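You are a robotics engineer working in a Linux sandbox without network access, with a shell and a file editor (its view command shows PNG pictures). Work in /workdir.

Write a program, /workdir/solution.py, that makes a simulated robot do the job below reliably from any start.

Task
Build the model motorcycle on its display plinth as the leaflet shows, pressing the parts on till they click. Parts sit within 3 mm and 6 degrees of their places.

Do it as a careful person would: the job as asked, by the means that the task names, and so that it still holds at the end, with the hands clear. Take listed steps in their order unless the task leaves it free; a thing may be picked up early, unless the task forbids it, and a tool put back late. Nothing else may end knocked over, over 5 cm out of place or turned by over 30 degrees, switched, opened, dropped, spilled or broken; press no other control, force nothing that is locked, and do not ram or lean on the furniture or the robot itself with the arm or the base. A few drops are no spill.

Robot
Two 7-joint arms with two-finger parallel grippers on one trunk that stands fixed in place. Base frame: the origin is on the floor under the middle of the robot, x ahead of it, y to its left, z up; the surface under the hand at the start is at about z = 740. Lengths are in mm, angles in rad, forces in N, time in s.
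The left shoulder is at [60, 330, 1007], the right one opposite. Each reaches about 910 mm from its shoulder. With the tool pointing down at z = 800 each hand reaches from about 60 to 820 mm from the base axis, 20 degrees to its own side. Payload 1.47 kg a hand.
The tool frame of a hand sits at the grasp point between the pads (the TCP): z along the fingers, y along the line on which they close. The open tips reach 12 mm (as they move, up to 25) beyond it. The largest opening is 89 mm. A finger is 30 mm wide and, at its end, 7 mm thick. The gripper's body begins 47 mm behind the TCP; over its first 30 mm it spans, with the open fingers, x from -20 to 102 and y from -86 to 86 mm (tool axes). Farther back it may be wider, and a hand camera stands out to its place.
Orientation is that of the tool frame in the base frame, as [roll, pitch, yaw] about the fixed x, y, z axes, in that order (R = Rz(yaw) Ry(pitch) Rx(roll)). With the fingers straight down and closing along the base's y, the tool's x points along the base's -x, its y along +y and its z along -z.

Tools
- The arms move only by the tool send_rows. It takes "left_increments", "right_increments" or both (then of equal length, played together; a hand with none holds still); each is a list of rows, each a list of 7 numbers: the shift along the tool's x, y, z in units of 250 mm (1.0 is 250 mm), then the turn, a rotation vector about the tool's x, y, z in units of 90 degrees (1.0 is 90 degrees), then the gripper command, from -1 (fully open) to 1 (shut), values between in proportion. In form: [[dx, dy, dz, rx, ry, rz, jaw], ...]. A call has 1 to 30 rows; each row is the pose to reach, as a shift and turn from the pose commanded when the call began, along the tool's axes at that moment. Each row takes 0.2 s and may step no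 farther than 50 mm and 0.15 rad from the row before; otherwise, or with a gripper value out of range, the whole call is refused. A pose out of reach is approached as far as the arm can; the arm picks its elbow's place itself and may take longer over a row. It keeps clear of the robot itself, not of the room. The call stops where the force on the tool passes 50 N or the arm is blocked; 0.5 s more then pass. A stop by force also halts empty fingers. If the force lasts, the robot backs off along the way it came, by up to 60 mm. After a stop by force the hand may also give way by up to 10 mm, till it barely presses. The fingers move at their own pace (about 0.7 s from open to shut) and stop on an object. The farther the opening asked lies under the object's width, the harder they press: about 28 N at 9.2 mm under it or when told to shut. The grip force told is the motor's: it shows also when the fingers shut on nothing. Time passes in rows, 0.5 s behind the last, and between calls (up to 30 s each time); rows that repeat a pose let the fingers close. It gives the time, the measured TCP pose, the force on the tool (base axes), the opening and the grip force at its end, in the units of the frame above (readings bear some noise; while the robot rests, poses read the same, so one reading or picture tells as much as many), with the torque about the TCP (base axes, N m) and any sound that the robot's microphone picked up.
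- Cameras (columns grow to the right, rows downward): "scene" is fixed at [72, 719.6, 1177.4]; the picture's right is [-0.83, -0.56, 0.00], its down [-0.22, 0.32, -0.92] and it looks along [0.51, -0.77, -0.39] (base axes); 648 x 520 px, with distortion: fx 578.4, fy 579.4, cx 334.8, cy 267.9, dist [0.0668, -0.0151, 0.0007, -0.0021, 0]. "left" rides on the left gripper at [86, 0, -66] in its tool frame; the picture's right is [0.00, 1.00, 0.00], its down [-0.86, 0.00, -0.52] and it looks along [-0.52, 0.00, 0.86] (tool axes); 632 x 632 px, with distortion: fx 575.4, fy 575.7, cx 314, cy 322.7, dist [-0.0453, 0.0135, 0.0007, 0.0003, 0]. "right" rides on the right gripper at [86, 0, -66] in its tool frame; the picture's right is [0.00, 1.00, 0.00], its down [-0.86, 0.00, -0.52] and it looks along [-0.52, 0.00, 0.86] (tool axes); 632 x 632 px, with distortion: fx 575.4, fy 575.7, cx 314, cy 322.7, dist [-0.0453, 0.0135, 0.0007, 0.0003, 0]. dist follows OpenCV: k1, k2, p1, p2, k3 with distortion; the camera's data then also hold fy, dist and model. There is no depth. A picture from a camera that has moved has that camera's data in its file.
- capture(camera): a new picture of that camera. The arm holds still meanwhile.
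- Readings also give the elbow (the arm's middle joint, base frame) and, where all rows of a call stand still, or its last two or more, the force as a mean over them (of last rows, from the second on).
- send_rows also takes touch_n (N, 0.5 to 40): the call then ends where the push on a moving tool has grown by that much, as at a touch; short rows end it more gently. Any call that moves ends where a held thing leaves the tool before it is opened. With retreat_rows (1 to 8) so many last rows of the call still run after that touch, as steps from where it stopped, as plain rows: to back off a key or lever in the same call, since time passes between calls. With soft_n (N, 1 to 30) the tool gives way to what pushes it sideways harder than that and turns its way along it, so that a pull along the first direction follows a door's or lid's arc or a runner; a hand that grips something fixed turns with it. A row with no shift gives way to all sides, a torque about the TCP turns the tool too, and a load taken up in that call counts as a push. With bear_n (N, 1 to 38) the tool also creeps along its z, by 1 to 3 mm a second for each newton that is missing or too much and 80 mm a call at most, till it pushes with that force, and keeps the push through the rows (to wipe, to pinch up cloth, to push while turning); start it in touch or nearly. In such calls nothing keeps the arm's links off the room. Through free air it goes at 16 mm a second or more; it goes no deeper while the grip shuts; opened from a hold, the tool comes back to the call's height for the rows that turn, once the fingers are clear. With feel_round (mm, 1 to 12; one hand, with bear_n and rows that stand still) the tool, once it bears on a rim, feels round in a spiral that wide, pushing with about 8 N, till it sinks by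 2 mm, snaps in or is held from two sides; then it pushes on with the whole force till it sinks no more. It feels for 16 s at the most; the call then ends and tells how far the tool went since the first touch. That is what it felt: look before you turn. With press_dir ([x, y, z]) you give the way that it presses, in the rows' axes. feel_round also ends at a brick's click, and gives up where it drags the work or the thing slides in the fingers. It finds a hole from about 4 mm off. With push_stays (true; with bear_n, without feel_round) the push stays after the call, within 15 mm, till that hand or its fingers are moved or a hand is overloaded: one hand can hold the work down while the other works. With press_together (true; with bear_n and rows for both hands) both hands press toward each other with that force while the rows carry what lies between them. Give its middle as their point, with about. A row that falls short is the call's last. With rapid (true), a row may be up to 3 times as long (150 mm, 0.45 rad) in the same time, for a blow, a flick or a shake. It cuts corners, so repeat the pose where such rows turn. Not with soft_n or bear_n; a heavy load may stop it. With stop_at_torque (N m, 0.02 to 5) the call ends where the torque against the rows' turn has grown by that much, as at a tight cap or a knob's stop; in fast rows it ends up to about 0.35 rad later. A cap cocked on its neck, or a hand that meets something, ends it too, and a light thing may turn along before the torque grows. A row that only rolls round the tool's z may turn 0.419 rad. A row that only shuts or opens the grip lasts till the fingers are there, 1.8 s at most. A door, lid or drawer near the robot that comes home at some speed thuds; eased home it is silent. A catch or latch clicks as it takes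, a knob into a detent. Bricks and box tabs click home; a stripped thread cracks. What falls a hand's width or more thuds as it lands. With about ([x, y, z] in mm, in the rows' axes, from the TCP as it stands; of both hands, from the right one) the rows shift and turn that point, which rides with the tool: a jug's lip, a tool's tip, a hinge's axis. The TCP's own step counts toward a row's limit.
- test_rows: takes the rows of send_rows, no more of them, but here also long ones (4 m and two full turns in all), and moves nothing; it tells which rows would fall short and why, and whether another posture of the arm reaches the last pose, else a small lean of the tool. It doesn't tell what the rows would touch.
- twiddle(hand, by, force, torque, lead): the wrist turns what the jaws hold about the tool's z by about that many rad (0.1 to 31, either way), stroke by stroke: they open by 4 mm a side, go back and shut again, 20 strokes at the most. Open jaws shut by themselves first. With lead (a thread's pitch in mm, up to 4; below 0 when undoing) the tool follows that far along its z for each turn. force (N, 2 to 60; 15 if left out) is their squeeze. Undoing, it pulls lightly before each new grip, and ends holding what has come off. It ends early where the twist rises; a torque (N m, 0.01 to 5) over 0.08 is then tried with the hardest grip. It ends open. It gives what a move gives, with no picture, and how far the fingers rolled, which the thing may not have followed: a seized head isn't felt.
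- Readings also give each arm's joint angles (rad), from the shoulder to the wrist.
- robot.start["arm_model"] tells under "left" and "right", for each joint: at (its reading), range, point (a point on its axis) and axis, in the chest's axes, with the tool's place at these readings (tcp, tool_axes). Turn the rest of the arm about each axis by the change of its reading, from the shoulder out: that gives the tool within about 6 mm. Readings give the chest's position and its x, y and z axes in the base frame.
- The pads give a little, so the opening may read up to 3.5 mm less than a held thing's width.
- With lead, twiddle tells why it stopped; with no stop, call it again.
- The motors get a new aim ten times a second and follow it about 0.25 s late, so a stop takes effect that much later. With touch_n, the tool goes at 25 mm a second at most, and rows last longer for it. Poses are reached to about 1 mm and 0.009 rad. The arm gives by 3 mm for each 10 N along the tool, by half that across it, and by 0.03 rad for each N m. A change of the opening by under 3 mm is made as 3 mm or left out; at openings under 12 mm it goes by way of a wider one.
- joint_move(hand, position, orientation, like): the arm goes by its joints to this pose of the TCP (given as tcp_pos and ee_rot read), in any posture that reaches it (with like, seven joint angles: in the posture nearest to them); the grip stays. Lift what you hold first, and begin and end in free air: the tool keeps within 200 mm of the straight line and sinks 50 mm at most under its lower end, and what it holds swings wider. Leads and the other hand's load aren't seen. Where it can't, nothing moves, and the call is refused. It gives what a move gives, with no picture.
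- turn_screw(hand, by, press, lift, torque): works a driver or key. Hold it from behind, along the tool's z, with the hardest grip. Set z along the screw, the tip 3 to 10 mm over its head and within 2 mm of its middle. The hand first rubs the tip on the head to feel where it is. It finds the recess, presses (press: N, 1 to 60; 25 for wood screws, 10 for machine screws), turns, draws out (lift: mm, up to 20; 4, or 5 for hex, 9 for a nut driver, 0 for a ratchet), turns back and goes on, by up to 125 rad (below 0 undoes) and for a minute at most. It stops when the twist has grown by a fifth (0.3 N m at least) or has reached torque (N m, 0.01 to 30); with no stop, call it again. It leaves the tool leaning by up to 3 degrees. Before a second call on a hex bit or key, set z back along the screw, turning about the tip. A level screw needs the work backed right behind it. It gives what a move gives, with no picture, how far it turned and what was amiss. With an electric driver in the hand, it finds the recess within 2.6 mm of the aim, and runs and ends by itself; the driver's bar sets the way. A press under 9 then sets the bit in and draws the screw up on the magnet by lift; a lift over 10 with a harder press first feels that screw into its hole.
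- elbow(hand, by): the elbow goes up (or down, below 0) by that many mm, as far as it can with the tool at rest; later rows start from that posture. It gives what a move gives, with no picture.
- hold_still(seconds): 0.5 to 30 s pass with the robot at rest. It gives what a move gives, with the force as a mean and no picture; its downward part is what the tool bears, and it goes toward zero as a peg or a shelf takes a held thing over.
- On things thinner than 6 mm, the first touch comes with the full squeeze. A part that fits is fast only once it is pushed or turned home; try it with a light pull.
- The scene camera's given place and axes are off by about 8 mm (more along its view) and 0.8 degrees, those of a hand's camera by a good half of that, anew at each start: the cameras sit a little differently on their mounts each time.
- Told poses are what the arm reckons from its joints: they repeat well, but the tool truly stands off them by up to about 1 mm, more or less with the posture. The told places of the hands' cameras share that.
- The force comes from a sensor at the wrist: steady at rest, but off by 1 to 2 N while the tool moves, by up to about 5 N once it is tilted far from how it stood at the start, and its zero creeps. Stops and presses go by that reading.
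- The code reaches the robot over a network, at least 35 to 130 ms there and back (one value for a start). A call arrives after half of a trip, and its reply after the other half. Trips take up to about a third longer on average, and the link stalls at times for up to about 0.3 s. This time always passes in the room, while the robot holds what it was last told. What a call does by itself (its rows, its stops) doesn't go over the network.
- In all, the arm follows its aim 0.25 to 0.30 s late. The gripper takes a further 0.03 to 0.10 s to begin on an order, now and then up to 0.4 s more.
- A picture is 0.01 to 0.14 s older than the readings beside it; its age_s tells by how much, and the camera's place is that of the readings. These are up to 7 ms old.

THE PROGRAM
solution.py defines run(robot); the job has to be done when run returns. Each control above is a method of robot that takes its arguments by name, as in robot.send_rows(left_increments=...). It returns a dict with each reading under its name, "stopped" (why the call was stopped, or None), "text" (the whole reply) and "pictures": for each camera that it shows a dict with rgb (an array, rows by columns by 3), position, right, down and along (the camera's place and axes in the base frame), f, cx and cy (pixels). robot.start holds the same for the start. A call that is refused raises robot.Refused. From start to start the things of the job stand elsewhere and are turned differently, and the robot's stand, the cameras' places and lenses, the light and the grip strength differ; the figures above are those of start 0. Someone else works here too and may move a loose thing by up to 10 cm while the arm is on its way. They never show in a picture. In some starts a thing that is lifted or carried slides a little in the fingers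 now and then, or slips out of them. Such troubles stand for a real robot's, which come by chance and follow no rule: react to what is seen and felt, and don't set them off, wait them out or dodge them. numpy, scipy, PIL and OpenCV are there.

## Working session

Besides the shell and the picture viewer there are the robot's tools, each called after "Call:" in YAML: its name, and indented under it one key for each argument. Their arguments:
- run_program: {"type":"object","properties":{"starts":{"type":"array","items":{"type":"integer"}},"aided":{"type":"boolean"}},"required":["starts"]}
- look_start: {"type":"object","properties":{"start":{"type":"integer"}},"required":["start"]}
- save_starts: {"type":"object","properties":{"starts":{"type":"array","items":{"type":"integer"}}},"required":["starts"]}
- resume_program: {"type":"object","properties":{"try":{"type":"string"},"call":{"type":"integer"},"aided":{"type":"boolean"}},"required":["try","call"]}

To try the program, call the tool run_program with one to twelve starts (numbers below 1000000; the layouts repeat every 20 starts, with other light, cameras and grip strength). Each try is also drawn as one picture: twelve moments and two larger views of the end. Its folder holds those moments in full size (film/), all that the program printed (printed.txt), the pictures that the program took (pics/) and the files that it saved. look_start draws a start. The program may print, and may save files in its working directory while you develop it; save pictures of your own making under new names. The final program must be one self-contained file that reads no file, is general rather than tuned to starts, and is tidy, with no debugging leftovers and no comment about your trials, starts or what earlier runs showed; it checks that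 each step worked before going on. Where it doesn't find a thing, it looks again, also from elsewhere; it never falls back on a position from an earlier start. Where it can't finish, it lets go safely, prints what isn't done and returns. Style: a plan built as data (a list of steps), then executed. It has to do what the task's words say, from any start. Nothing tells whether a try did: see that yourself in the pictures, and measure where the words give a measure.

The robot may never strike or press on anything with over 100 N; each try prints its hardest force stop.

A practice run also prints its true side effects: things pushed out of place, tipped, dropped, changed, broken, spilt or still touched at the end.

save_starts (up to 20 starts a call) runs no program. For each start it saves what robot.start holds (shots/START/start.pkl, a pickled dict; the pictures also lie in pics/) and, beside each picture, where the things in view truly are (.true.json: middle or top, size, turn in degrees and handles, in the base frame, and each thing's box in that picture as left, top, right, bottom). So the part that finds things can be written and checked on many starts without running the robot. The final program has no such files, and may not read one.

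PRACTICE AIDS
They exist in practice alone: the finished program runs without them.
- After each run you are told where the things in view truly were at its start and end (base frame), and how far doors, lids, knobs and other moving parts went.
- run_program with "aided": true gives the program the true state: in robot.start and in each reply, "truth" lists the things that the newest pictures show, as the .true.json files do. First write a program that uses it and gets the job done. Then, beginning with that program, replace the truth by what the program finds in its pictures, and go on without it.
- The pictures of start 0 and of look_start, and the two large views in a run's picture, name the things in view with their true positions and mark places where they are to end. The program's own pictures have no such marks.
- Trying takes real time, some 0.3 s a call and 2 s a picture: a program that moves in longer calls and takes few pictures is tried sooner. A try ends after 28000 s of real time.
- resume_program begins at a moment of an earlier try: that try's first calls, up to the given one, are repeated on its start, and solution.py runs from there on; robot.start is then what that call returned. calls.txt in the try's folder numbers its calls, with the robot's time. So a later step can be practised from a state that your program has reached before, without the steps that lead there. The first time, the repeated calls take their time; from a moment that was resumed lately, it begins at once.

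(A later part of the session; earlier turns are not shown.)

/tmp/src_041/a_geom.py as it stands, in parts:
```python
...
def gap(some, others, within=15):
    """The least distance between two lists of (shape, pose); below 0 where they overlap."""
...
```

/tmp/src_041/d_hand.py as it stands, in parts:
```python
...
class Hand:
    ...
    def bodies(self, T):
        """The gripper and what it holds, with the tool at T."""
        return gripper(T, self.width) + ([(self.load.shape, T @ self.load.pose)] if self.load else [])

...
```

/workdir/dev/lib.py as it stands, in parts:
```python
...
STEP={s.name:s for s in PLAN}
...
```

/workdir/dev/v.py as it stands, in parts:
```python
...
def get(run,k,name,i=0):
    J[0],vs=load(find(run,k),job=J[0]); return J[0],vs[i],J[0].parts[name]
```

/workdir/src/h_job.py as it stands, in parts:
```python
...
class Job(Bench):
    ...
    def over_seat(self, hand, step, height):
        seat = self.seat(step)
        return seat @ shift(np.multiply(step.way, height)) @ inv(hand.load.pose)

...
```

View /tmp/a.png

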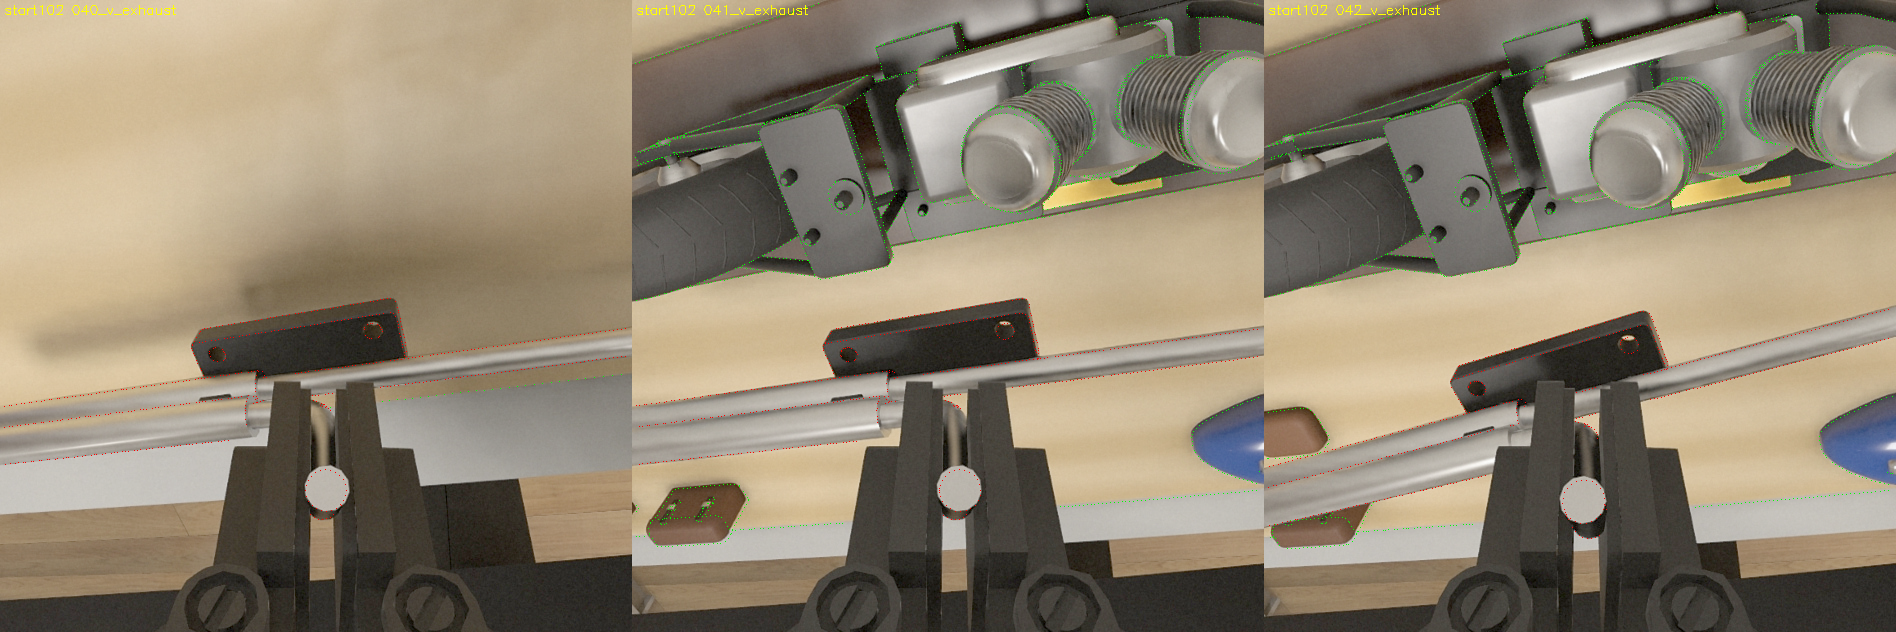

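```bash
cd /workdir/dev; cat > t1.py <<'E'
from v import *
job,v,p=get('041_start102',41,'exhaust'); hand=p.hand; step=STEP['exhaust']
things=[t for t in job.scene.things if t.base or t is job.scene.plinth]
for h in range(100,-1,-6):
    T=job.over_seat(hand,step,h); B=hand.bodies(T)
    print(h,' '.join(f'{t.name[:7]}:{gap(B[-1:],[(t.shape,t.place)]):.1f}/{gap(B[:-1],[(t.shape,t.place)]):.1f}' for t in things))
E
python t1.py; for f in ../runs/0{24,32,34,41}_*/log.txt; do awk -v f=${f:8:12} '/#####/{c=($0~/exhaust 0/)} c&&/ at \[|inhand/{s=s" "$0} END{print f,s}' $f | sed -E 's/[0-9]+ [0-9]+s //g; s/plinth \[[^]]*\] [0-9.]+//g; s/ +/ /g' | cut -d']' -f3- | cut -c1-170; done; sed -n 225,290p ../src/a_geom.py
```

```text
100 plinth:15.0/15.0 wide wh:15.0/15.0 frame:15.0/15.0 engine:15.0/15.0 rear cy:15.0/15.0 front c:15.0/15.0
94 plinth:15.0/15.0 wide wh:15.0/15.0 frame:15.0/15.0 engine:15.0/15.0 rear cy:15.0/15.0 front c:15.0/15.0
88 plinth:15.0/15.0 wide wh:15.0/15.0 frame:15.0/15.0 engine:15.0/15.0 rear cy:14.0/15.0 front c:15.0/15.0
82 plinth:15.0/15.0 wide wh:15.0/15.0 frame:15.0/15.0 engine:15.0/15.0 rear cy:12.1/15.0 front c:15.0/15.0
76 plinth:15.0/15.0 wide wh:15.0/15.0 frame:10.0/15.0 engine:15.0/15.0 rear cy:10.6/15.0 front c:15.0/15.0
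70 plinth:15.0/15.0 wide wh:15.0/15.0 frame:4.0/15.0 engine:15.0/15.0 rear cy:10.6/15.0 front c:15.0/15.0
64 plinth:15.0/15.0 wide wh:15.0/15.0 frame:1.1/15.0 engine:15.0/15.0 rear cy:10.6/15.0 front c:15.0/15.0
58 plinth:15.0/15.0 wide wh:15.0/15.0 frame:1.1/15.0 engine:15.0/15.0 rear cy:10.7/15.0 front c:15.0/15.0
52 plinth:15.0/15.0 wide wh:15.0/15.0 frame:1.6/15.0 engine:15.0/15.0 rear cy:10.7/15.0 front c:15.0/15.0
46 plinth:15.0/15.0 wide wh:15.0/15.0 frame:1.6/15.0 engine:12.8/15.0 rear cy:11.0/11.8 front c:15.0/15.0
40 plinth:15.0/15.0 wide wh:15.0/15.0 frame:1.6/11.5 engine:8.1/15.0 rear cy:11.2/12.0 front c:15.0/15.0
34 plinth:15.0/15.0 wide wh:10.5/15.0 frame:1.6/10.4 engine:5.3/15.0 rear cy:13.4/12.1 front c:15.0/15.0
28 plinth:15.0/15.0 wide wh:8.3/15.0 frame:1.6/11.1 engine:4.1/15.0 rear cy:13.8/12.2 front c:12.2/15.0
22 plinth:15.0/15.0 wide wh:8.1/15.0 frame:1.6/11.5 engine:4.1/15.0 rear cy:10.7/12.2 front c:8.8/15.0
16 plinth:15.0/15.0 wide wh:7.9/15.0 frame:1.6/11.5 engine:4.1/10.7 rear cy:6.4/12.1 front c:5.1/15.0
10 plinth:14.0/15.0 wide wh:7.9/15.0 frame:1.6/10.7 engine:4.1/6.4 rear cy:3.9/12.1 front c:3.6/15.0
4 plinth:8.0/15.0 wide wh:8.1/15.0 frame:-2.0/8.8 engine:4.1/3.5 rear cy:3.9/12.7 front c:3.6/15.0
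 0.79 at [ 0.34 0.19 102.5 -0.19 -0.07 -0.31] inhand [ 0.23 -0.03 -0.09 0.03 0.25 -0.46] 0.76 at [ 0.55 0.02 15.11 -0.03 -0.1 0.04]
 0.84 at [ 0.75 0.52 101.7 0.06 0.3 -0.31] inhand [ 0.29 -0.01 -0.12 -0.02 0.14 -0.51] 0.85 at [ 0.22 -0.33 15.99 -0.02 0.24 0.76]
 0.86 at [-0.21 0.19 99.51 -0.09 0.39 -0.24] inhand [ 0.3 0.06 -0.11 0.07 0.16 -0.44] 0.84 at [ 0.88 0.85 16.27 0.29 -0.1 0.25]
 0.83 at [ 2.77 3.58 99.44 -0.13 0.11 0.14] inhand [-0.58 0.3 1.86 0.46 0.49 -5.12] 0.71 at [-0.23 1.36 18.88 2.17 0.16 5.37] inhand [-0.06 -0.14 0.11 -0.19 -0.06 0.49] 0
 0.87 at [ 0.45 -0.15 97.64 -0.17 0.01 -0.99] inhand [ 0.29 -0.02 -0.04 0.01 0.16 -0.56] 0.82 at [-0.19 0.16 16.42 -0.05 -0.04 1. ]
 0.85 at [ -0.54 0.44 101.56 -0.13 0.15 -0.38] inhand [ 0.28 0.09 -0.1 0.13 0.21 -0.45] 0.78 at [-0.43 0.06 15.97 0.36 0.28 0.76]
 0.86 at [ -1.29 1.46 101.33 0.1 0.02 0.11] inhand [ 0.23 0.12 -0.05 0.15 0.22 -0.44] 0.81 at [ 0.75 0.2 15.55 0.33 0.23 0.52]
 0.85 at [ 0.29 0.5 101.77 -0.31 0.22 -0.31] inhand [ 0.31 0.06 -0.11 0.1 0.11 -0.48] 0.84 at [ 0.53 1.02 16.46 0.49 0.15 0.54]
 0.84 at [ 0.92 0.22 102.57 0.19 0.57 -0.39] inhand [ 0.32 -0.02 -0.11 -0. 0.14 -0.51] 0.8 at [ 1.16 0.03 16.16 0.26 -0.18 0.41]
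 0.86 at [-0.41 0.52 98.73 0.07 0.39 -0.42] inhand [ 0.25 0.03 -0.03 0.06 0.17 -0.45] 0.81 at [ 0.61 0.24 15.88 0.26 -0.06 0.37]
 0.83 at [ 0.21 1.03 104.53 0.06 0.01 -0.44] inhand [ 0.29 0.11 -0.05 0.15 0.14 -0.53] 0.75 at [-0.03 0.3 16.72 0.21 0.17 0.62]
 0.8 at [ 0.66 -0.19 98.64 -0.22 0.49 -0.13] inhand [ 0.13 0.03 0.07 0.1 -0.06 0.08] 0.76 at [-0.15 0.23 15.27 0.07 0.27 -0.06]
 0.81 at [-1.53 1.03 99.57 0.06 0.52 0.06] inhand [ 0.22 -0.02 -0.05 0.02 0.18 -0.58] 0.75 at [ 1.32 0.24 15.75 0.24 -0.39 0.65]
 0.81 at [-1.21 0.36 99.38 0.21 0.27 -0.05] inhand [ 0.23 -0.03 -0.03 -0.01 0.19 -0.59] 0.73 at [ 0.82 0.35 16.86 0.3 -0.25 0.7 ]
 0.85 at [ 0.69 -0.14 102.89 0.01 -0.01 -0.16] inhand [ 0.32 0.13 -0.07 0.18 0.08 -0.46] 0.83 at [-0.03 0.54 15.38 0.47 0.18 0.3 ]
 0.85 at [ -0.4 -0.03 102.1 0.09 0.16 -0.52] inhand [ 0.65 0.88 -0.61 1.79 0.4 -5.59] 0.76 at [-0.02 -0.01 16.32 1.41 1.35 5.52] inhand [-0.03 -0.09 -0.07 -0.23 0.12 0.49
 0.86 at [ -0.16 0.36 102.57 0.04 0.21 -0.32] inhand [ 0.3 0.07 -0.12 0.11 0.18 -0.34] 0.82 at [ 0.48 0.28 15.66 0.26 -0.1 0.56]
 0.87 at [-1.33 0.17 99.01 -0.36 0.23 -0.24] inhand [ 0.28 0.06 -0.09 0.11 0.21 -0.36] 0.82 at [ 1.1 1.04 16.84 0.63 -0.1 0.19]
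 0.81 at [ -1.3 0.64 101.68 0.14 0.07 -0.16] inhand [ 1.77 0.84 -2.18 1.35 0.27 -5.05] 0.8 at [ 0.76 0.98 18.48 1.33 0.97 4.83] inhand [ 0.08 -0.02 -0.09 -0.2 0.05 0.54] 
 0.85 at [ -1.21 0.09 100.21 0.03 -0.28 -0.33] inhand [ 0.33 0.09 -0.12 0.09 0.16 -0.37] 0.82 at [-0.14 -0.19 17.42 0.17 -0.12 0.52]
 0.83 at [ -1.48 0.64 100.73 0.14 0.26 -0.33] inhand [ 0.24 0.01 -0.03 0.07 0.16 -0.74] 0.74 at [ 0.33 0.57 16.55 0.28 -0.12 0.33]
 0.82 at [ 0.98 0.11 102.24 -0.28 0.21 -0.54] inhand [ 0.3 0.03 -0.1 0.06 0.16 -0.52] 0.77 at [-0.4 1.13 16.09 0.54 -0.28 0.74]
 0.86 at [ -0.49 1.92 101.23 -0.15 0.52 -0.19]
 0.78 at [ 1.15 0.13 102.86 -0.03 0.25 -0.05] inhand [ 0.28 0.11 0.02 0.19 0.17 -0.51] 0.74 at [ 0.4 1.44 15.8 0.44 -0.25 0.27]
 0.83 at [ -1.43 0.5 102.13 -0.07 0.11 -0.2 ] inhand [ 0.41 0.12 0.03 0.17 -0.03 -0.24] 0.77 at [ 0.92 0.41 16.71 -0.02 0.25 -0.03]
 0.79 at [-0.85 1.4 99.74 0.2 -0.03 -0.09] inhand [ 0.34 0.08 -0.11 0.12 0.13 -0.36] 0.77 at [ 1.42 -0.09 17.34 0.25 0.03 0.2 ]
 0.84 at [ -1.84 1.37 101.07 0.25 0.04 -0.23] inhand [ 0.39 0.07 -0.05 0.14 -0. -0.35] 0.79 at [ 0.41 -0.05 15.88 0.2 0.29 0.3 ]
 0.83 at [ 0.33 -0.33 103.05 0.09 0.39 -0.56] inhand [ 0.25 0.12 -0.03 0.18 0.17 -0.35] 0.77 at [ 0.33 1.33 15.51 0.38 -0.28 0.7 ]
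 0.81 at [ -0.25 0.46 100.31 0.04 -0.04 -0.09] inhand [ 0.29 -0.02 -0.03 0.05 0.04 -0.53] 0.76 at [-0.22 0.63 16.04 0.06 0.01 0.39]
 0.87 at [ -0.32 1.59 101.33 0.18 0.41 -0.38] inhand [ 0.21 -0.05 0.04 0.04 0.21 -0.5 ] 0.82 at [ 1.06 -0.86 17.07 0.14 0.06 0.78]
 0.76 at [ 1.87 -0.86 99.05 0.47 0.2 -0.06] inhand [ 0.01 0.04 -0.03 0.03 0.02 -0.2 ] 0.72 at [-1.14 -0.65 17.28 -0.07 -0.12 0.36]
 0.89 at [ -0.87 0.34 100.95 -0.07 0.1 -0.69] inhand [ 0.24 0.06 -0.07 0.14 0.15 -0.35] 0.84 at [ 1.06 -0.38 17.91 0.03 -0. 0.77]
 0.85 at [-2.61 0.39 99.44 -0.27 0.11 0.2 ] inhand [ 0.22 0.03 -0.08 0.07 0.05 -0.51] 0.83 at [-0.08 1.03 16.09 0.24 -0.11 0.26]
        reach = np.linalg.norm(rays, axis=1)
        rays = rays / reach[:, None]
        to = self.centres - eye
        along = rays @ to.T
        close = ((to ** 2).sum(1) - along ** 2 < self.radii ** 2) & (along - self.radii < reach[:, None])
        for k in np.nonzero(close.any(0))[0]:
            some = np.nonzero(close[:, k] & ~hidden)[0]
            planes = self.planes[k]
            a = planes[:, :3] @ eye + planes[:, 3] + 0.15
            b = points[some] @ planes[:, :3].T + planes[:, 3] + 0.15
            t = a / np.where(np.abs(a - b) < 1e-9, 1e-9, a - b)
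            enter = np.where(a > 0, np.where(b < 0, t, 2), 0).max(1)
            leave = np.where((a <= 0) & (b > 0), t, 1).min(1)
            hidden[some[enter < leave]] = True
        return hidden

    def clearance(self, points, within=30):
        """Roughly how far each point (in the shape's frame) lies outside the shape; below 0 inside."""
        gap = np.full(len(points), float(within))
        close = np.linalg.norm(points[:, None] - self.centres, axis=2) < self.radii + within
        for k in np.nonzero(close.any(0))[0]:
            some, planes = np.nonzero(close[:, k])[0], self.planes[k]
            gap[some] = np.minimum(gap[some], (points[some] @ planes[:, :3].T + planes[:, 3]).max(1))
        return gap

    def rests(self, twins):
        """The turns in which the shape can lie on a flat top; twins are those that leave it the same."""
        outer = ConvexHull(self.vertices)
        volumes = [ConvexHull(corners).volume for corners in self.corners]
        spokes = self.vertices[outer.vertices] - np.average([corners.mean(0) for corners in self.corners], 0, volumes)
        downs = []
        for down in sorted(outer.equations[:, :3], key=lambda down: (spokes @ down).max()):
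            rocked = unit(apply(facing(down), [(0.1 * np.cos(a), 0.1 * np.sin(a), 1) for a in np.arange(12) * np.pi / 6]))
            if ((spokes @ down).max() < (spokes @ rocked.T).max(0).min() + 0.15
                    and all(twin[:3, :3] @ down @ other < 0.97 for other in downs for twin in twins)):
                downs.append(down)
        return [DOWN @ inv(facing(down)) for down in downs]

    def depths(self, frame, axis):
        """Where lines along the frame's y, through a square grid over its z and x, enter and leave the shape."""
        near, far = np.full((2, len(axis), len(axis)), [[[999]], [[-999]]], np.float32)
        for planes, corners in zip(self.planes, self.corners):
            x, _, z = apply(inv(frame), corners).T
            cells = np.ix_((axis >= z.min()) & (axis <= z.max()), (axis >= x.min()) & (axis <= x.max()))
            a, b, c, d = (planes @ frame).T
            b = np.where(np.abs(b) < 1e-6, 1e-6, b)
            y = -(a * axis[cells[1]][..., None] + c * axis[cells[0]][..., None] + d) / b
            enter, leave = y[..., b < 0].max(-1), y[..., b > 0].min(-1)
            near[cells] = np.minimum(near[cells], np.where(enter < leave, enter, 999))
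            far[cells] = np.maximum(far[cells], np.where(enter < leave, leave, -999))
        return near, far


def gap(some, others, within=15):
    """The least distance between two lists of (shape, pose); below 0 where they overlap."""
    least = within
    for a, A in some:
        for b, B in others:
            if np.linalg.norm(apply(A, a.middle) - apply(B, b.middle)) < a.radius + b.radius + within:
                for body, points in ((a, apply(inv(A) @ B, b.cloud)), (b, apply(inv(B) @ A, a.cloud))):
                    points = points[((points > body.low - within) & (points < body.high + within)).all(1)]
                    if len(points):
                        least = min(least, body.clearance(points, within).min())
    return least
```

```bash
cd /workdir && wc -l src/* && cat src/f_plan.py && cat src/h_job.py
```

```text
  290 src/a_geom.py
  112 src/b_models.py
   94 src/c_view.py
  208 src/d_hand.py
  240 src/e_scene.py
   91 src/f_plan.py
  226 src/g_job.py
  502 src/h_job.py
 1763 total
# ---------------------------------------------------------------- the plan

Grip = namedtuple('Grip', 'tool width opening cost')
Press = namedtuple('Press', 'point yaw steadied rock', defaults=[False, 0])
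Step = namedtuple('Step', 'name solids laid seat depth grips press twins way', defaults=[None, (np.eye(4),), Z])
Step.__doc__ = """One part: its model, where the kit lays it on the board, its seat on the plinth, how deep its pegs go in,
how to hold it, where to press it if it has a clip, the turns that leave it the same, and the side that it comes in from."""


def grips(tips, width, across=Y, spare=14, leans=(0, 8, 15, 30), beyond=0):
    """Ways to hold an upright part from above with the fingertips at or beyond a point, closing along across."""
    x = np.cross(across, -Z)
    T = shift(tips) @ facing(np.cross(x, across), x)
    rise = 0.26 if tips[2] < 10 else 0      # mm for each degree of lean, to keep the fingers' corners off the ground
    return [Grip(shift(0, 0, rise * lean) @ T @ turn(Y, tilt) @ turn(Z, flip) @ shift(0, 0, beyond - tip(width)),
                 width, width + spare, 6 * lean + flip / 9)
            for lean in leans if rise * lean < 5 for tilt in sorted({lean, -lean}) for flip in (0, 180)]


@lru_cache
def pinches(shape):
    """All ways to take a shape between the pads that don't let it twist out of them."""
    cell, found = 1.5, []
    axis = np.arange(-np.ceil(shape.radius / cell) - 14, np.ceil(shape.radius / cell) + 15) * cell
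    centre, pad = (len(axis) // 2,) * 2, np.ones((36, 23))
    ramps = [np.float32(slope * ramp) for slope in (0.25, -0.25) for ramp in (axis[None], axis[:, None])]

    def between_pads(near, far):
        return cv2.erode(near, pad, anchor=(11, 34)), cv2.dilate(far, pad, anchor=(11, 34))

    for closing in [np.eye(4)] + [turn(Y, a) @ turn(Z, 90) for a in range(0, 180, 30)]:
        depths = shape.depths(shift(shape.middle) @ closing, axis)
        for angle in range(0, 360, 15):
            spin = cv2.getRotationMatrix2D(centre, -angle, 1)
            near, far = (cv2.warpAffine(depth, spin, depth.shape, flags=cv2.INTER_NEAREST, borderMode=cv2.BORDER_REPLICATE)
                         for depth in depths)
            low, high = between_pads(near, far)
            rocked = [0.97 * np.diff(between_pads(near + ramp, far + ramp), axis=0)[0] - (high - low) for ramp in ramps]
            firm = cv2.dilate(far - near, np.r_[np.ones((10, 13)), np.zeros((3, 13))].astype(np.uint8), anchor=(6, 12))
            steady, broad = np.min(rocked, 0) > -0.4, np.mean(rocked, 0)
            for i, j in 3 * np.argwhere((steady & (firm > high - low - 1) & (firm > 2.5) & (firm < 70))[::3, ::3]):
                width, tips = float(firm[i, j]), np.array([axis[j], (low[i, j] + high[i, j]) / 2, axis[i]])
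                tool = shift(shape.middle) @ closing @ turn(Y, angle) @ shift(tips - tip(width) * Z)
                found.append(Grip(tool, width, width + 12, np.linalg.norm(tips - 10 * Z) + 100 / width + 20 / (1 + broad[i, j])))
    return sorted(found, key=lambda grip: grip.cost)


def clear_of(shape, grip):
    """Whether the open gripper gets round a shape for this hold."""
    return all(gap(gripper(grip.tool @ shift(0, 0, -back), grip.opening), [(shape, np.eye(4))], 4) > 1.5 for back in (0, 20))


def side_by_side(first, second):
    """Whether two hands can have these holds at once, and each come and go."""
    if first.tool[:3, 2] @ second.tool[:3, 2] > 0.2:
        return False
    return all(gap(gripper(stays.tool, stays.width), gripper(goes.tool @ shift(0, 0, -back), width), 4) > 2.5
               for stays, goes in ((first, second), (second, first))
               for back, width in ((0, goes.width), (0, goes.opening), (20, goes.opening)))


HALF_TURN = (np.eye(4), turn(Z, 180))
SPIN = tuple(turn(Z, a) for a in range(0, 360, 15))
ROLL = tuple(about((0, 0, 53.2), turn(Y, a)) @ T for T in HALF_TURN for a in range(0, 360, 15))

ROUND_GRIPS = grips((0, 0, 16), 27.6, leans=(0, 8, 15)) + grips((0, 0, 21), 27.6, leans=(30, 45, 58, 66, 75), beyond=3)
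LAMP_GRIPS = grips((6, 0, 18), 28) + grips((5, 0, 27.85), 28, leans=(45, 58, 66, 75), beyond=7)

PLAN = [
    Step('wide wheel', WIDE_WHEEL, (-320, 60), shift(-136, 0, 16), 20, grips((0, 0, 78), 29), twins=ROLL),
    Step('frame', FRAME, (-111.8, -120), shift(-29.8, 0, 36), 13, grips((-38, 0, 42), 47.6), Press((21.8, 0, 4), 0)),
    Step('engine', ENGINE, (95.8, -120), shift(-7.2, 0, 40), 10, grips((12, 1, 8), 46), Press((17, 0, 42), 90)),
    Step('rear cylinder', CYLINDER, (185, -110), shift(-4.65, 0, 78.5) @ turn(Y, -22.5), 13, ROUND_GRIPS, twins=SPIN),
    Step('front cylinder', CYLINDER, (185, -172), shift(24.35, 0, 78.5) @ turn(Y, 22.5), 13, ROUND_GRIPS, twins=SPIN),
    Step('exhaust', EXHAUST, (-91.1, -213.4), shift(-42.1, -36.4, 40), 6,
         grips((8.1, -2, 29), 5.8, (0.96, -0.248, -0.133)), Press((-16, -8, 25.7), 90)),
    Step('backbone', BACKBONE, (338.15, -85), shift(10.85, 0, 100), 6, grips((14, 0, 25), 14, spare=10), Press((12, 0, 38), 0)),
    Step('fender', FENDER, (-324.65, -55), shift(-134.65, 0, 77), 6, grips((8, 0, 38.5), 36), Press((8, 0, 54), 90)),
    Step('saddle', SADDLE, (-378.7, -150), shift(-66, 0, 118.7), 6, grips((-8, 0, 1.5), 50), Press((8, 0, 12.3), 0)),
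    Step('tank', TANK, (84, -205), shift(22.5, 0, 138), 6, grips((8, 0, 1.5), 55), Press((2, 0, 27), 0)),
    Step('narrow wheel', NARROW_WHEEL, (320, 60), shift(136, 0, 16), 20, grips((0, 0, 78), 23.2), twins=ROLL, way=(0.3, 0, 1)),
    Step('fork', FORK, (350.2, -13), shift(125.2, 0, 58), 10, grips((-40, 0, 95), 46), Press((-55, 0, 113), 90, True, 0.05)),
    Step('lamp', LAMP, (269.5, -185), shift(112.5, 0, 132), 6, LAMP_GRIPS, Press((-3, 0, 41.5), 90, True, 0.05)),
    Step('handlebar', HANDLEBAR, (384.7, -180), shift(82.6, 0, 163), 6,
         grips((0.3, 0, 9.5), 10.4, X, spare=10), Press((0, 0, 23.8), 180, True, 0.11)),
    Step('right pannier', PANNIER, (-375, -213), shift(-140, -40, 80), 6, grips((0, -5, 12), 56.8, -X), twins=HALF_TURN),
    Step('left pannier', PANNIER, (-280, -213), shift(-140, 40, 80), 6, grips((0, 5, 12), 56.8, X), twins=HALF_TURN),
    Step('pillion pad', PAD, (-280, -150), shift(-127, 0, 131), 6, grips((0, 0, 1.5), 32), twins=HALF_TURN),
]


# ---------------------------------------------------------------- the job

BETWEEN_PADS = shift(0, 0, 15)
HELD_DOUBT = (0.4, 0.3, 0.3, 0.006, 0.006, 0.008)
SLID_DOUBT = (4, 0.7, 4, 0.1, 0.15, 0.1)
OFFERED_DOUBT = (2, 2, 2, 0.03, 0.03, 0.03)
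PATIENCE = 3                                       # setbacks with one hold before the part is laid down
MOST_POKES = 5                                     # presses with the fingertips before a clip is given up
FIRM_PRESS, LIGHT_PRESS, STEADYING = 45, 9, 24     # N


class Job(Bench):
    """Fetches the parts, turns them upright where they have fallen, and mounts them."""

    def seat(self, step):
        return self.scene.plinth.pose @ step.seat

    # ------------------------------------------------------------ choosing a hold

    def room(self, place, grip, part):
        """How much room the gripper has when it takes a part at this place, and on its way there."""
        T, others = place @ grip.tool, self.scene.obstacles(part)
        if min(gap(gripper(T, width), self.scene.floors) for width in grip[1:3]) < 0.5:
            return -9
        least = gap(gripper(T, grip.width), others)
        for U in (T, T @ shift(0, 0, -18), T @ shift(0, 0, -40), shift(0, 0, 40) @ T @ shift(0, 0, -40)):
            if least > -2:
                least = min(least, gap(gripper(U, grip.opening), others))
        return least

    def mounts(self, hand, step, grip, spare=10):
        """Whether a hand can mount a part that it holds like this."""
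        seat = self.seat(step)
        return (slant(grip.tool) < 8 + max(27, *(slant(known.tool) for known in step.grips))
                and self.room(seat, grip, self.parts[step.name]) > 0.2 * spare - 1.5 and hand.reaches(seat @ grip.tool, spare))

    def holds(self, hand, step):
        """The holds with which a hand can mount a part: (the turn that relabels it, the hold after that, the same hold before)."""
        for spare in (10, 3):
            fit = [grip for grip in step.grips if self.mounts(hand, step, grip, spare)]
            if fit:
                break
        costs = [grip.cost + hand.strain(self.seat(step) @ grip.tool, spare) - 30 * spare for grip in fit]
        return [(twin, grip, grip._replace(tool=twin @ grip.tool, cost=cost)) for grip, cost in zip(fit, costs) for twin in step.twins]

    def choose(self, step):
        """The hand and hold to pick a part up with: if possible, those to mount it with."""
        part, holds, options = self.parts[step.name], {hand: self.holds(hand, step) for hand in self.hands}, []
        for hand in self.hands:
            stretch = max(np.linalg.norm(point - hand.shoulder) for point in (part.middle, self.seat(step)[:3, 3]))
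            options += [(same.cost + stretch + 3 * slant(part.pose @ same.tool) + apart(part.pose @ twin, np.eye(4))[1] / 9
                         + 60 * self.tried(part, hand, grip), hand, twin, grip)
                        for twin, grip, same in holds[hand] if slant(part.pose @ same.tool) < 35]
        best = np.inf,
        for cost, hand, twin, grip in sorted(options, key=lambda entry: entry[0]):
            if cost < best[0] and self.room(part.pose @ twin, grip, part) > 0.5:
                cost += hand.strain(part.pose @ twin @ grip.tool) / 2
                best = (cost, hand, twin, grip) if cost < best[0] else best
        if best[0] == np.inf:
            return self.choose_pinch(part, holds)
        _, hand, twin, grip = best
        part.pose = part.pose @ twin
        return hand, grip

    def choose_pinch(self, part, holds):
        """The hand and hold to pick a fallen part up with: if possible, so that the other hand can take it with one of the holds."""
        part.pose = min((part.pose @ twin for twin in part.twins), key=lambda T: abs(T[2, 1]))
        hands = sorted(self.hands, key=lambda hand: np.linalg.norm(part.middle - hand.shoulder) / 4
                       + min((same.cost for _, _, same in holds[hand.other]), default=999))
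        options = {}
        for grip in sorted(pinches(part.shape), key=lambda grip: grip.cost + 0.7 * slant(part.pose @ grip.tool)):
            if slant(part.pose @ grip.tool) < 42:
                options.setdefault(tuple(np.round(grip.tool[:3] / (0.1, 0.1, 0.1, 7)).flat), grip)
        fallback = []
        for grip in sorted(options.values(), key=lambda grip: sum(self.tried(part, hand, grip) for hand in hands))[:1200]:
            if len(fallback) < 80 and self.room(part.pose, grip, part) > 2 and clear_of(part.shape, grip):
                able = [hand for hand in hands if hand.reaches(part.pose @ grip.tool)]
                if able and any(side_by_side(grip, same) for _, _, same in holds[able[0].other] or holds[able[0]]):
                    return able[0], grip
                fallback += [(hand, grip) for hand in able[:1]]
        if not fallback:
            part.known = False
            raise Trouble(f'there is no way to take the {part.name}')
        return fallback[0]

    def tried(self, part, hand, grip):
        """How often the hand has picked the part up about like this."""
        return sum(side == hand.side and near(T, grip.tool, 12, 25) for side, T in part.picks)

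    # ------------------------------------------------------------ picking up

    def fetch(self, step):
        part = self.parts[step.name]
        hand, grip = self.choose(step)
        self.park(hand.other)
        hand.set_jaw(grip.opening)
        self.travel(hand, part.pose @ grip.tool @ shift(0, 0, -60))
        before = part.pose
        view = self.look(hand, {part: loose(part, LAID_DOUBT if part.pose[2, 2] > 0.99999 else SEATED_DOUBT)})
        log('laid', hand.side, 'cost', grip.cost, tw(inv(before) @ part.pose), part.score); shot(self, view, step.name + ' laid', [part])  #dev
        if part.score < MAYBE or not near(before @ shift(part.shape.middle), part.pose @ shift(part.shape.middle), 4, 6):
            part.pose, part.known = before, False
            raise Trouble(f'the {part.name} is not where it seemed to be')
        self.notice_missing(self.exposed())
        part.picks.append((hand.side, grip.tool))
        self.grasp(hand, part, grip)
        hand.go(shift(0, 0, 25) @ hand.tool, 9)
        self.look_at_load(hand, {})

    def grasp(self, hand, part, grip):
        T = part.place @ grip.tool
        self.approach(hand, T, np.clip(tip(grip.width) + 6 - apply(inv(grip.tool), part.shape.vertices)[:, 2].min(), 15, 30))
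        hand.spread(0)
        log('grasped', hand.width, grip.width, hand.read('finger_force'), tw(inv(T) @ hand.tool))  #dev
        if not max(grip.width - 4, 1.2) < hand.width < grip.width + 3:
            hand.spread(grip.opening)
            raise Trouble(f'the fingers missed the {part.name}')
        hand.take(part)

    def look_at_load(self, hand, free, thorough=False):
        """Finds out how the held part sits in the fingers."""
        part = hand.load
        before = part.pose
        view = self.look(hand, {part: (BETWEEN_PADS, HELD_DOUBT), **free})
        if part.score < SURE or thorough or part.finned or not near(before, part.pose, 1.5, 1.5):
            self.find_slide(view, part, before)
            self.look(hand, {part: (BETWEEN_PADS, np.divide(HELD_DOUBT, 5)), **free}, view)
        log('inhand', tw(part.pose @ inv(before)), part.score, 'plinth', tw(self.scene.plinth.pose)[[0, 1, 5]], self.scene.plinth.score); shot(self, view, part.name)  #dev
        if part.score < MAYBE:
            part.pose, hand.setbacks = before, PATIENCE
            raise Trouble(f'it is not clear how the {part.name} sits in the fingers')

    def find_slide(self, view, part, before):
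        """Moves a held part to where it has slid and turned between the pads, if the picture clearly shows that it has."""
        held, evidence, step = part.pose, part.evidence, np.clip(200 / part.shape.radius, 2.5, 8)
        fingers, area = gripper(np.eye(4), part.hand.width)[:2], view.area(part.shape, inv(camera(view)) @ part.place)

        def odds():
            """The part has to touch both pads. Fins bear out any outline that lies among them, so a smaller one counts for less."""
            share = view.area(part.shape, inv(camera(view)) @ part.place) / area if part.finned else 1
            gripped = sum(gap([finger], [(part.shape, part.pose)]) for finger in fingers) < 2.5
            return np.clip(share, 0.85, 1) ** 2 * (1 if gripped else 0.5)

        starts = [shift(0, 0, 10) @ BETWEEN_PADS @ turn(axis, a) @ inv(BETWEEN_PADS) @ before
                  for axis, most in ((Y, 80), (X, 24), (Z, 24)) for a in np.arange(-most, most + 1, step)]
< truncated lines 247-328 >
...      log('handover', giver.side, 'cost', grip.cost, grip.width, tw(place @ grip.tool), tw(place @ inv(part.pose)))  #dev
        taker.set_jaw(grip.opening + 10)
        self.park(taker)
        self.travel(giver, place @ inv(part.pose))
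        self.travel(taker, shift(taker.site[1, :3] * taker.sign * 60) @ part.place @ grip.tool @ shift(0, 0, -170))
        for back in (110, 55):
            taker.go(part.place @ grip.tool @ shift(0, 0, -back), 25)
            before = part.pose
            view = self.look(taker, {part: loose(part, OFFERED_DOUBT)})
            if part.score < SURE:
                self.find_slide(view, part, before)
                self.look(taker, {part: loose(part, OFFERED_DOUBT)}, view)
            log('offered', tw(inv(before) @ part.pose), part.score); shot(self, view, part.name + ' offered')  #dev
        if part.score < LIKELY or gap(gripper(part.place @ grip.tool, grip.opening), gripper(giver.tool, giver.width)) < 0:
            raise Trouble(f'the {part.name} is not offered as it should be')
        taker.set_jaw(grip.opening)
        self.grasp(taker, part, grip)
        self.release(giver, 9)
        giver.go(shift(giver.site[1, :3] * giver.sign * 60) @ giver.tool @ shift(0, 0, -120))
        self.park(giver)

    # ------------------------------------------------------------ mounting

    def press(self, hand, down, zero, limit, rock=0):
        """Brings the push along down to the limit in steps, without pushing sideways. It ends early at the sound of a clip.

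        At each step it sways along the model by rock (mm for each newton), which rights a narrow part that leans on its pegs."""
        heard, start = len(self.link.sounds), hand.tool[:3, 3]
        outward = unit(np.cross(down, np.cross(start - hand.shoulder, down)))
        for _ in range(14):
            force = hand.force - zero
            push = -force @ down
            log('   push', limit, force, (hand.tool[:3, 3] - start) @ down, (hand.tool[:3, 3] - start)[:2])  #dev
            if limit and (push > limit - 2 or len(self.link.sounds) > heard or (hand.tool[:3, 3] - start) @ down > (6 if limit > LIGHT_PRESS else 16)):
                break
            if not limit and push < 4:
                break
            move = min(limit - push, 8 if push < 15 else 6) * (0.55 * down - 0.11 * outward) + 0.2 * (force + push * down)
            sway = (1, 1, -1, -1, 0) if rock and push > 8 else (0, 0)
            hand.send([shift(move * (1 if k else 0.6) + side * rock * push * X) @ hand.tool for k, side in enumerate(sway)])

    def over_seat(self, hand, step, height):
        seat = self.seat(step)
        return seat @ shift(np.multiply(step.way, height)) @ inv(hand.load.pose)

    def align(self, hand, step, missed):
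        """Brings the held part to just over its pegs."""
        plinth, clear = self.scene.plinth, step.depth + (10 if step.depth < 10 else 4)
        self.travel(hand, self.over_seat(hand, step, 35))
        for k in range(5):
            self.look_at_load(hand, {plinth: loose(plinth, PLINTH_DOUBT)}, missed)
            self.check_plinth()
            goal = self.over_seat(hand, step, clear)
            log('at', tw(inv(self.seat(step)) @ hand.load.place))  #dev
            if k and near(hand.tool, goal, 2.5, 2.5):
                break
            if not self.mounts(hand, step, self.hold_of(hand), 0):
                raise Trouble(f'the {step.name} has slid too far in the fingers')
            aside = to_twist(inv(self.seat(step) @ shift(np.multiply(step.way, 25))) @ hand.load.place)
            if np.linalg.norm(aside[:2]) > 12 or np.linalg.norm(aside[3:]) > 0.07:
                self.travel(hand, self.over_seat(hand, step, 35))
            if hand.go(goal, 14):
                raise Trouble(f'the {step.name} met something on its way down')
        hand.go(self.over_seat(hand, step, step.depth + 2), 8)

    def insert(self, hand, step, missed):
        """Lowers the part onto its pegs and presses it as far as the grip allows."""
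        part, down = hand.load, -self.seat(step)[:3, 2]
        zero, heard = hand.force, len(self.link.sounds)

        def offset():
            log('height', tw(inv(self.seat(step)) @ part.place), hand.force - zero)  #dev
            return (inv(self.seat(step)) @ part.place)[:3, 3]

        offset()  #dev
        hand.send(line(hand.tool, self.over_seat(hand, step, 0), 4) + [shift(3 * down) @ self.over_seat(hand, step, 0)], touch_n=4)
        if offset()[2] > 1.5 or not step.press:
            self.press(hand, down, zero, LIGHT_PRESS)
        for limit in (LIGHT_PRESS + 3, LIGHT_PRESS + 6):
            if 2.8 < offset()[2] < min(step.depth - 1, 12):
                self.press(hand, down, zero, limit)
        if missed and offset()[2] > 3.8:
            self.press(hand, down, zero, 0)
            hand.send([hand.tool] * 3, bear_n=10, feel_round=2.5, press_dir=(down @ hand.tool[:3, :3]).tolist())
        if (np.abs(offset()[:2]).max() > 3.2 or offset()[2] > 3.8) and len(self.link.sounds) == heard:
            hand.go(shift(-20 * down) @ hand.tool, 8)
            part.misses += 1
            raise Trouble(f'the {step.name} missed its pegs')
        if step.press and not step.press.steadied and len(self.link.sounds) == heard:
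            self.press(hand, down, zero, float(hand.read('finger_force')))
        self.press(hand, down, zero, 0)
        self.release(hand, step.grips[0].opening - step.grips[0].width)
        part.pose, part.base, part.pokes = step.seat, self.scene.plinth, 0
        part.fast = bool(step.press) and 'snap' in self.link.sounds[heard:]

    def check_plinth(self):
        """Checks that the last picture showed the plinth, and what is on it, in place."""
        plinth = self.scene.plinth
        things = [thing for thing in self.scene.things if plinth in (thing, thing.base)]
        if sum(thing.score * thing.seen for thing in things) < MAYBE * sum(thing.seen for thing in things):
            plinth.known = False
            raise Trouble('the plinth is no longer where it was')
        self.notice_missing([part for part in self.exposed() if part.base])

    def inspect(self, hand, step):
        """Makes sure by sight that a part sits in its place."""
        part, plinth = self.parts[step.name], self.scene.plinth
        view = self.look(hand, {part: loose(part, SEATED_DOUBT), plinth: loose(plinth, PLINTH_DOUBT)})
        log('after', tw(inv(step.seat) @ part.pose), part.score, 'plinth', tw(plinth.pose)[[0, 1, 5]]); shot(self, view, step.name + ' after', [part])  #dev
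        if not part.fast and (part.score < LIKELY or not self.sits(step)):
            part.pose, part.base, part.known = part.place, None, False
            raise Trouble(f'the {step.name} does not sit in its place')
        part.pose = step.seat

    def sits(self, step):
        """Whether a part was last seen on its pegs; till it is pressed home, one with a clip may stand a little high and askew."""
        part = self.parts[step.name]
        middle = shift(part.shape.middle)
        leeway = (4.5, 9) if step.press and part.pokes < 2 else (2.8, 9 if len(step.twins) > 2 else 6)
        return any(near(self.seat(step) @ middle, part.place @ twin @ middle, *leeway) for twin in step.twins)

    def touch(self, hand, step):
        """Sets the shut fingertips on the spot where a part is pressed; returns the force reading in free air."""
        spot = self.seat(step) @ shift(step.press.point)
        back = unit(np.cross(Z, hand.shoulder - spot[:3, 3]))
        poses = [about(spot[:3, 3], turn(back, lean)) @ spot @ turn(Z, step.press.yaw + flip) @ DOWN @ shift(0, 0, -tip(0))
                 for lean, flip in product((0, 12, 24), (0, 180))]
        for T in sorted(poses, key=lambda T: 20 * slant(T) + hand.strain(T)):
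            if (gap(gripper(T @ shift(0, 0, -6), 0), self.scene.obstacles()) > 1 and hand.reaches(T)
                    and gap(gripper(T, 0), hand.other.bodies(hand.other.tool)) > 10):
                hand.spread(0)
                self.travel(hand, T @ shift(0, 0, -30))
                self.approach(hand, T @ shift(0, 0, -5), 15)
                zero = hand.force
                if not hand.go(T @ shift(0, 0, 5), 3, touch_n=4):
                    raise Trouble(f'the fingertips did not find the {step.name}')
                log('touch', tw(inv(T) @ hand.tool))  #dev
                return zero
        raise Trouble(f'the {step.name} cannot be reached to press it')

    def steady(self, hand):
        """Holds the saddle down, so that a push far out at the front doesn't lever the frame off the plinth."""
        self.touch(hand, next(step for step in PLAN if step.name == 'saddle')._replace(press=Press((-10, 0, 12.3), 90)))
        way = -Z - 0.2 * unit((hand.tool[:3, 3] - hand.shoulder) * [1, 1, 0])
        hand.send([hand.tool] * 6, bear_n=STEADYING, push_stays=True, press_dir=(way @ hand.tool[:3, :3]).tolist())
        log('steady', hand.force)  #dev

    def poke(self, step):
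        """Presses a part with the fingertips, as hard as a clip may need and at a new slant each time. With no click, it looks."""
        part, spot = self.parts[step.name], apply(self.seat(step), step.press.point)
        hand = self.right if step.press.steadied else min(self.hands, key=lambda hand: np.linalg.norm(spot - hand.shoulder))
        self.park(hand.other)
        heard, zero = len(self.link.sounds), self.touch(hand, step)
        if step.press.steadied:
            self.steady(hand.other)
        self.press(hand, unit((0, 0.1, -0.1)[part.pokes % 3] * X - Z), zero, FIRM_PRESS, step.press.rock)
        self.withdraw(hand, 70)
        if step.press.steadied:
            self.withdraw(hand.other, 70)
        part.pokes += 1
        part.fast = part.fast or 'snap' in self.link.sounds[heard:]
        if not part.fast:
            hand.spread(OPEN)
            self.inspect(hand, step)

    def open_clips(self):
        """How many clips were heard to spring open and not to take again."""
        return sum(part.fast for part in self.parts.values()) - self.link.sounds.count('snap') + self.link.sounds.count('pop')

    def mend_clips(self):
        """Presses the parts again, from the top down, till the clips that sprang open have taken."""
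        for step in reversed(PLAN):
            if self.parts[step.name].fast and self.open_clips() > 0:
                with suppress(Trouble):
                    self.poke(step)

    # ------------------------------------------------------------ step by step

    def to_do(self):
        return [step for step, part in zip(PLAN, self.parts.values())
                if not part.base or step.press and not part.fast and part.pokes < MOST_POKES]

    def carry_out(self, step):
        part = self.parts[step.name]
        for hand in self.hands:
            if hand.load and (hand.load is not part or hand.setbacks >= PATIENCE):
                self.put_down(hand)
                return
        if not part.base:
            if not part.hand:
                self.fetch(step)
            for _ in range(3):
                if not self.mounts(part.hand, step, self.hold_of(part.hand), 0):
                    self.hand_over(step, part.hand)
            hand = part.hand
            self.park(hand.other)
            self.align(hand, step, part.misses > 0)
            self.insert(hand, step, part.misses > 0)
            self.inspect(hand, step)
        if step.press and not part.fast:
            self.poke(step)

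    def review(self):
        """Looks at the finished model from the side, to see that the parts without a clip have stayed on their pegs."""
        hand, plinth = self.left, self.scene.plinth
        self.park(hand.other)
        hand.set_jaw(OPEN)
        self.face(hand, apply(plinth.pose, (-60, 0, 95)), 90, -10)
        view = self.look(hand, {plinth: loose(plinth, PLINTH_DOUBT)})
        log('review', {p.name: (round(float(p.score), 2), int(p.seen)) for p in self.parts.values() if not p.fast}); shot(self, view, 'review')  #dev
        self.notice_missing([part for step, part in zip(PLAN, self.parts.values()) if not step.press and step.twins is not ROLL])

    def find_missing(self):
        """Finds what isn't known; a part that turns out to be on its pegs counts as put there."""
        for thing in sorted(self.scene.things, key=lambda thing: -thing.shape.radius):
            if not thing.known:
                self.locate(thing)
        for step, part in zip(PLAN, self.parts.values()):
            if not part.hand and not part.base and self.sits(step):
                part.pose, part.base = step.seat, self.scene.plinth

    def recover(self):
        """Gets the hands into free air after something has gone wrong."""
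        for hand in sorted(self.hands, key=lambda hand: bool(hand.load)):
            hand.setbacks += 1
            if gap(hand.bodies(hand.tool), self.scene.obstacles() + self.scene.floors + hand.other.bodies(hand.other.tool)) < 10:
                with suppress(Trouble):
                    self.withdraw(hand)

    def build(self):
        setbacks = Counter()
        while self.to_do():
            heard = len(self.link.sounds)
            try:
                self.find_missing()
                for step in self.to_do()[:1]:
                    log('#####', step.name, setbacks[step.name])  #dev
                    self.carry_out(step)
                    save(self, step.name)  #dev
                if not self.to_do():
                    self.review()
            except Trouble as trouble:
                log('TROUBLE', trouble)  #dev
                self.recover()
                setbacks.update(step.name for step in self.to_do()[:1])
                if max(setbacks.values(), default=0) > 9:
                    raise Stuck(trouble) from trouble
            if 'pop' in self.link.sounds[heard:]:
                self.mend_clips()

    def finish(self):
        """Lets go of everything and takes the hands away."""
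        for hand in sorted(self.hands, key=lambda hand: bool(hand.load)):
            with suppress(Trouble):
                if hand.load:
                    self.put_down(hand)
                self.park(hand)

    def shortfalls(self):
        return ([f'the {step.name} is not on' if not part.base else f'the {step.name} was not heard to click'
                 for step, part in zip(PLAN, self.parts.values()) if not part.base or step.press and not part.fast]
                + ['a clip sprang open and was not heard to take again'] * self.open_clips())


def run(robot):
    robot = Spy(robot)  #dev
    job, reasons = Job(robot), []
    try:
        job.survey()
        job.build()
    except (Trouble, Stuck) as trouble:
        reasons.append(str(trouble))
    job.finish()
    reasons += job.shortfalls()
    log('END', job.link.sounds, job.open_clips(), reasons)  #dev
    print('Not done: ' + '; '.join(reasons) if reasons else 'The motorcycle is built.')
```

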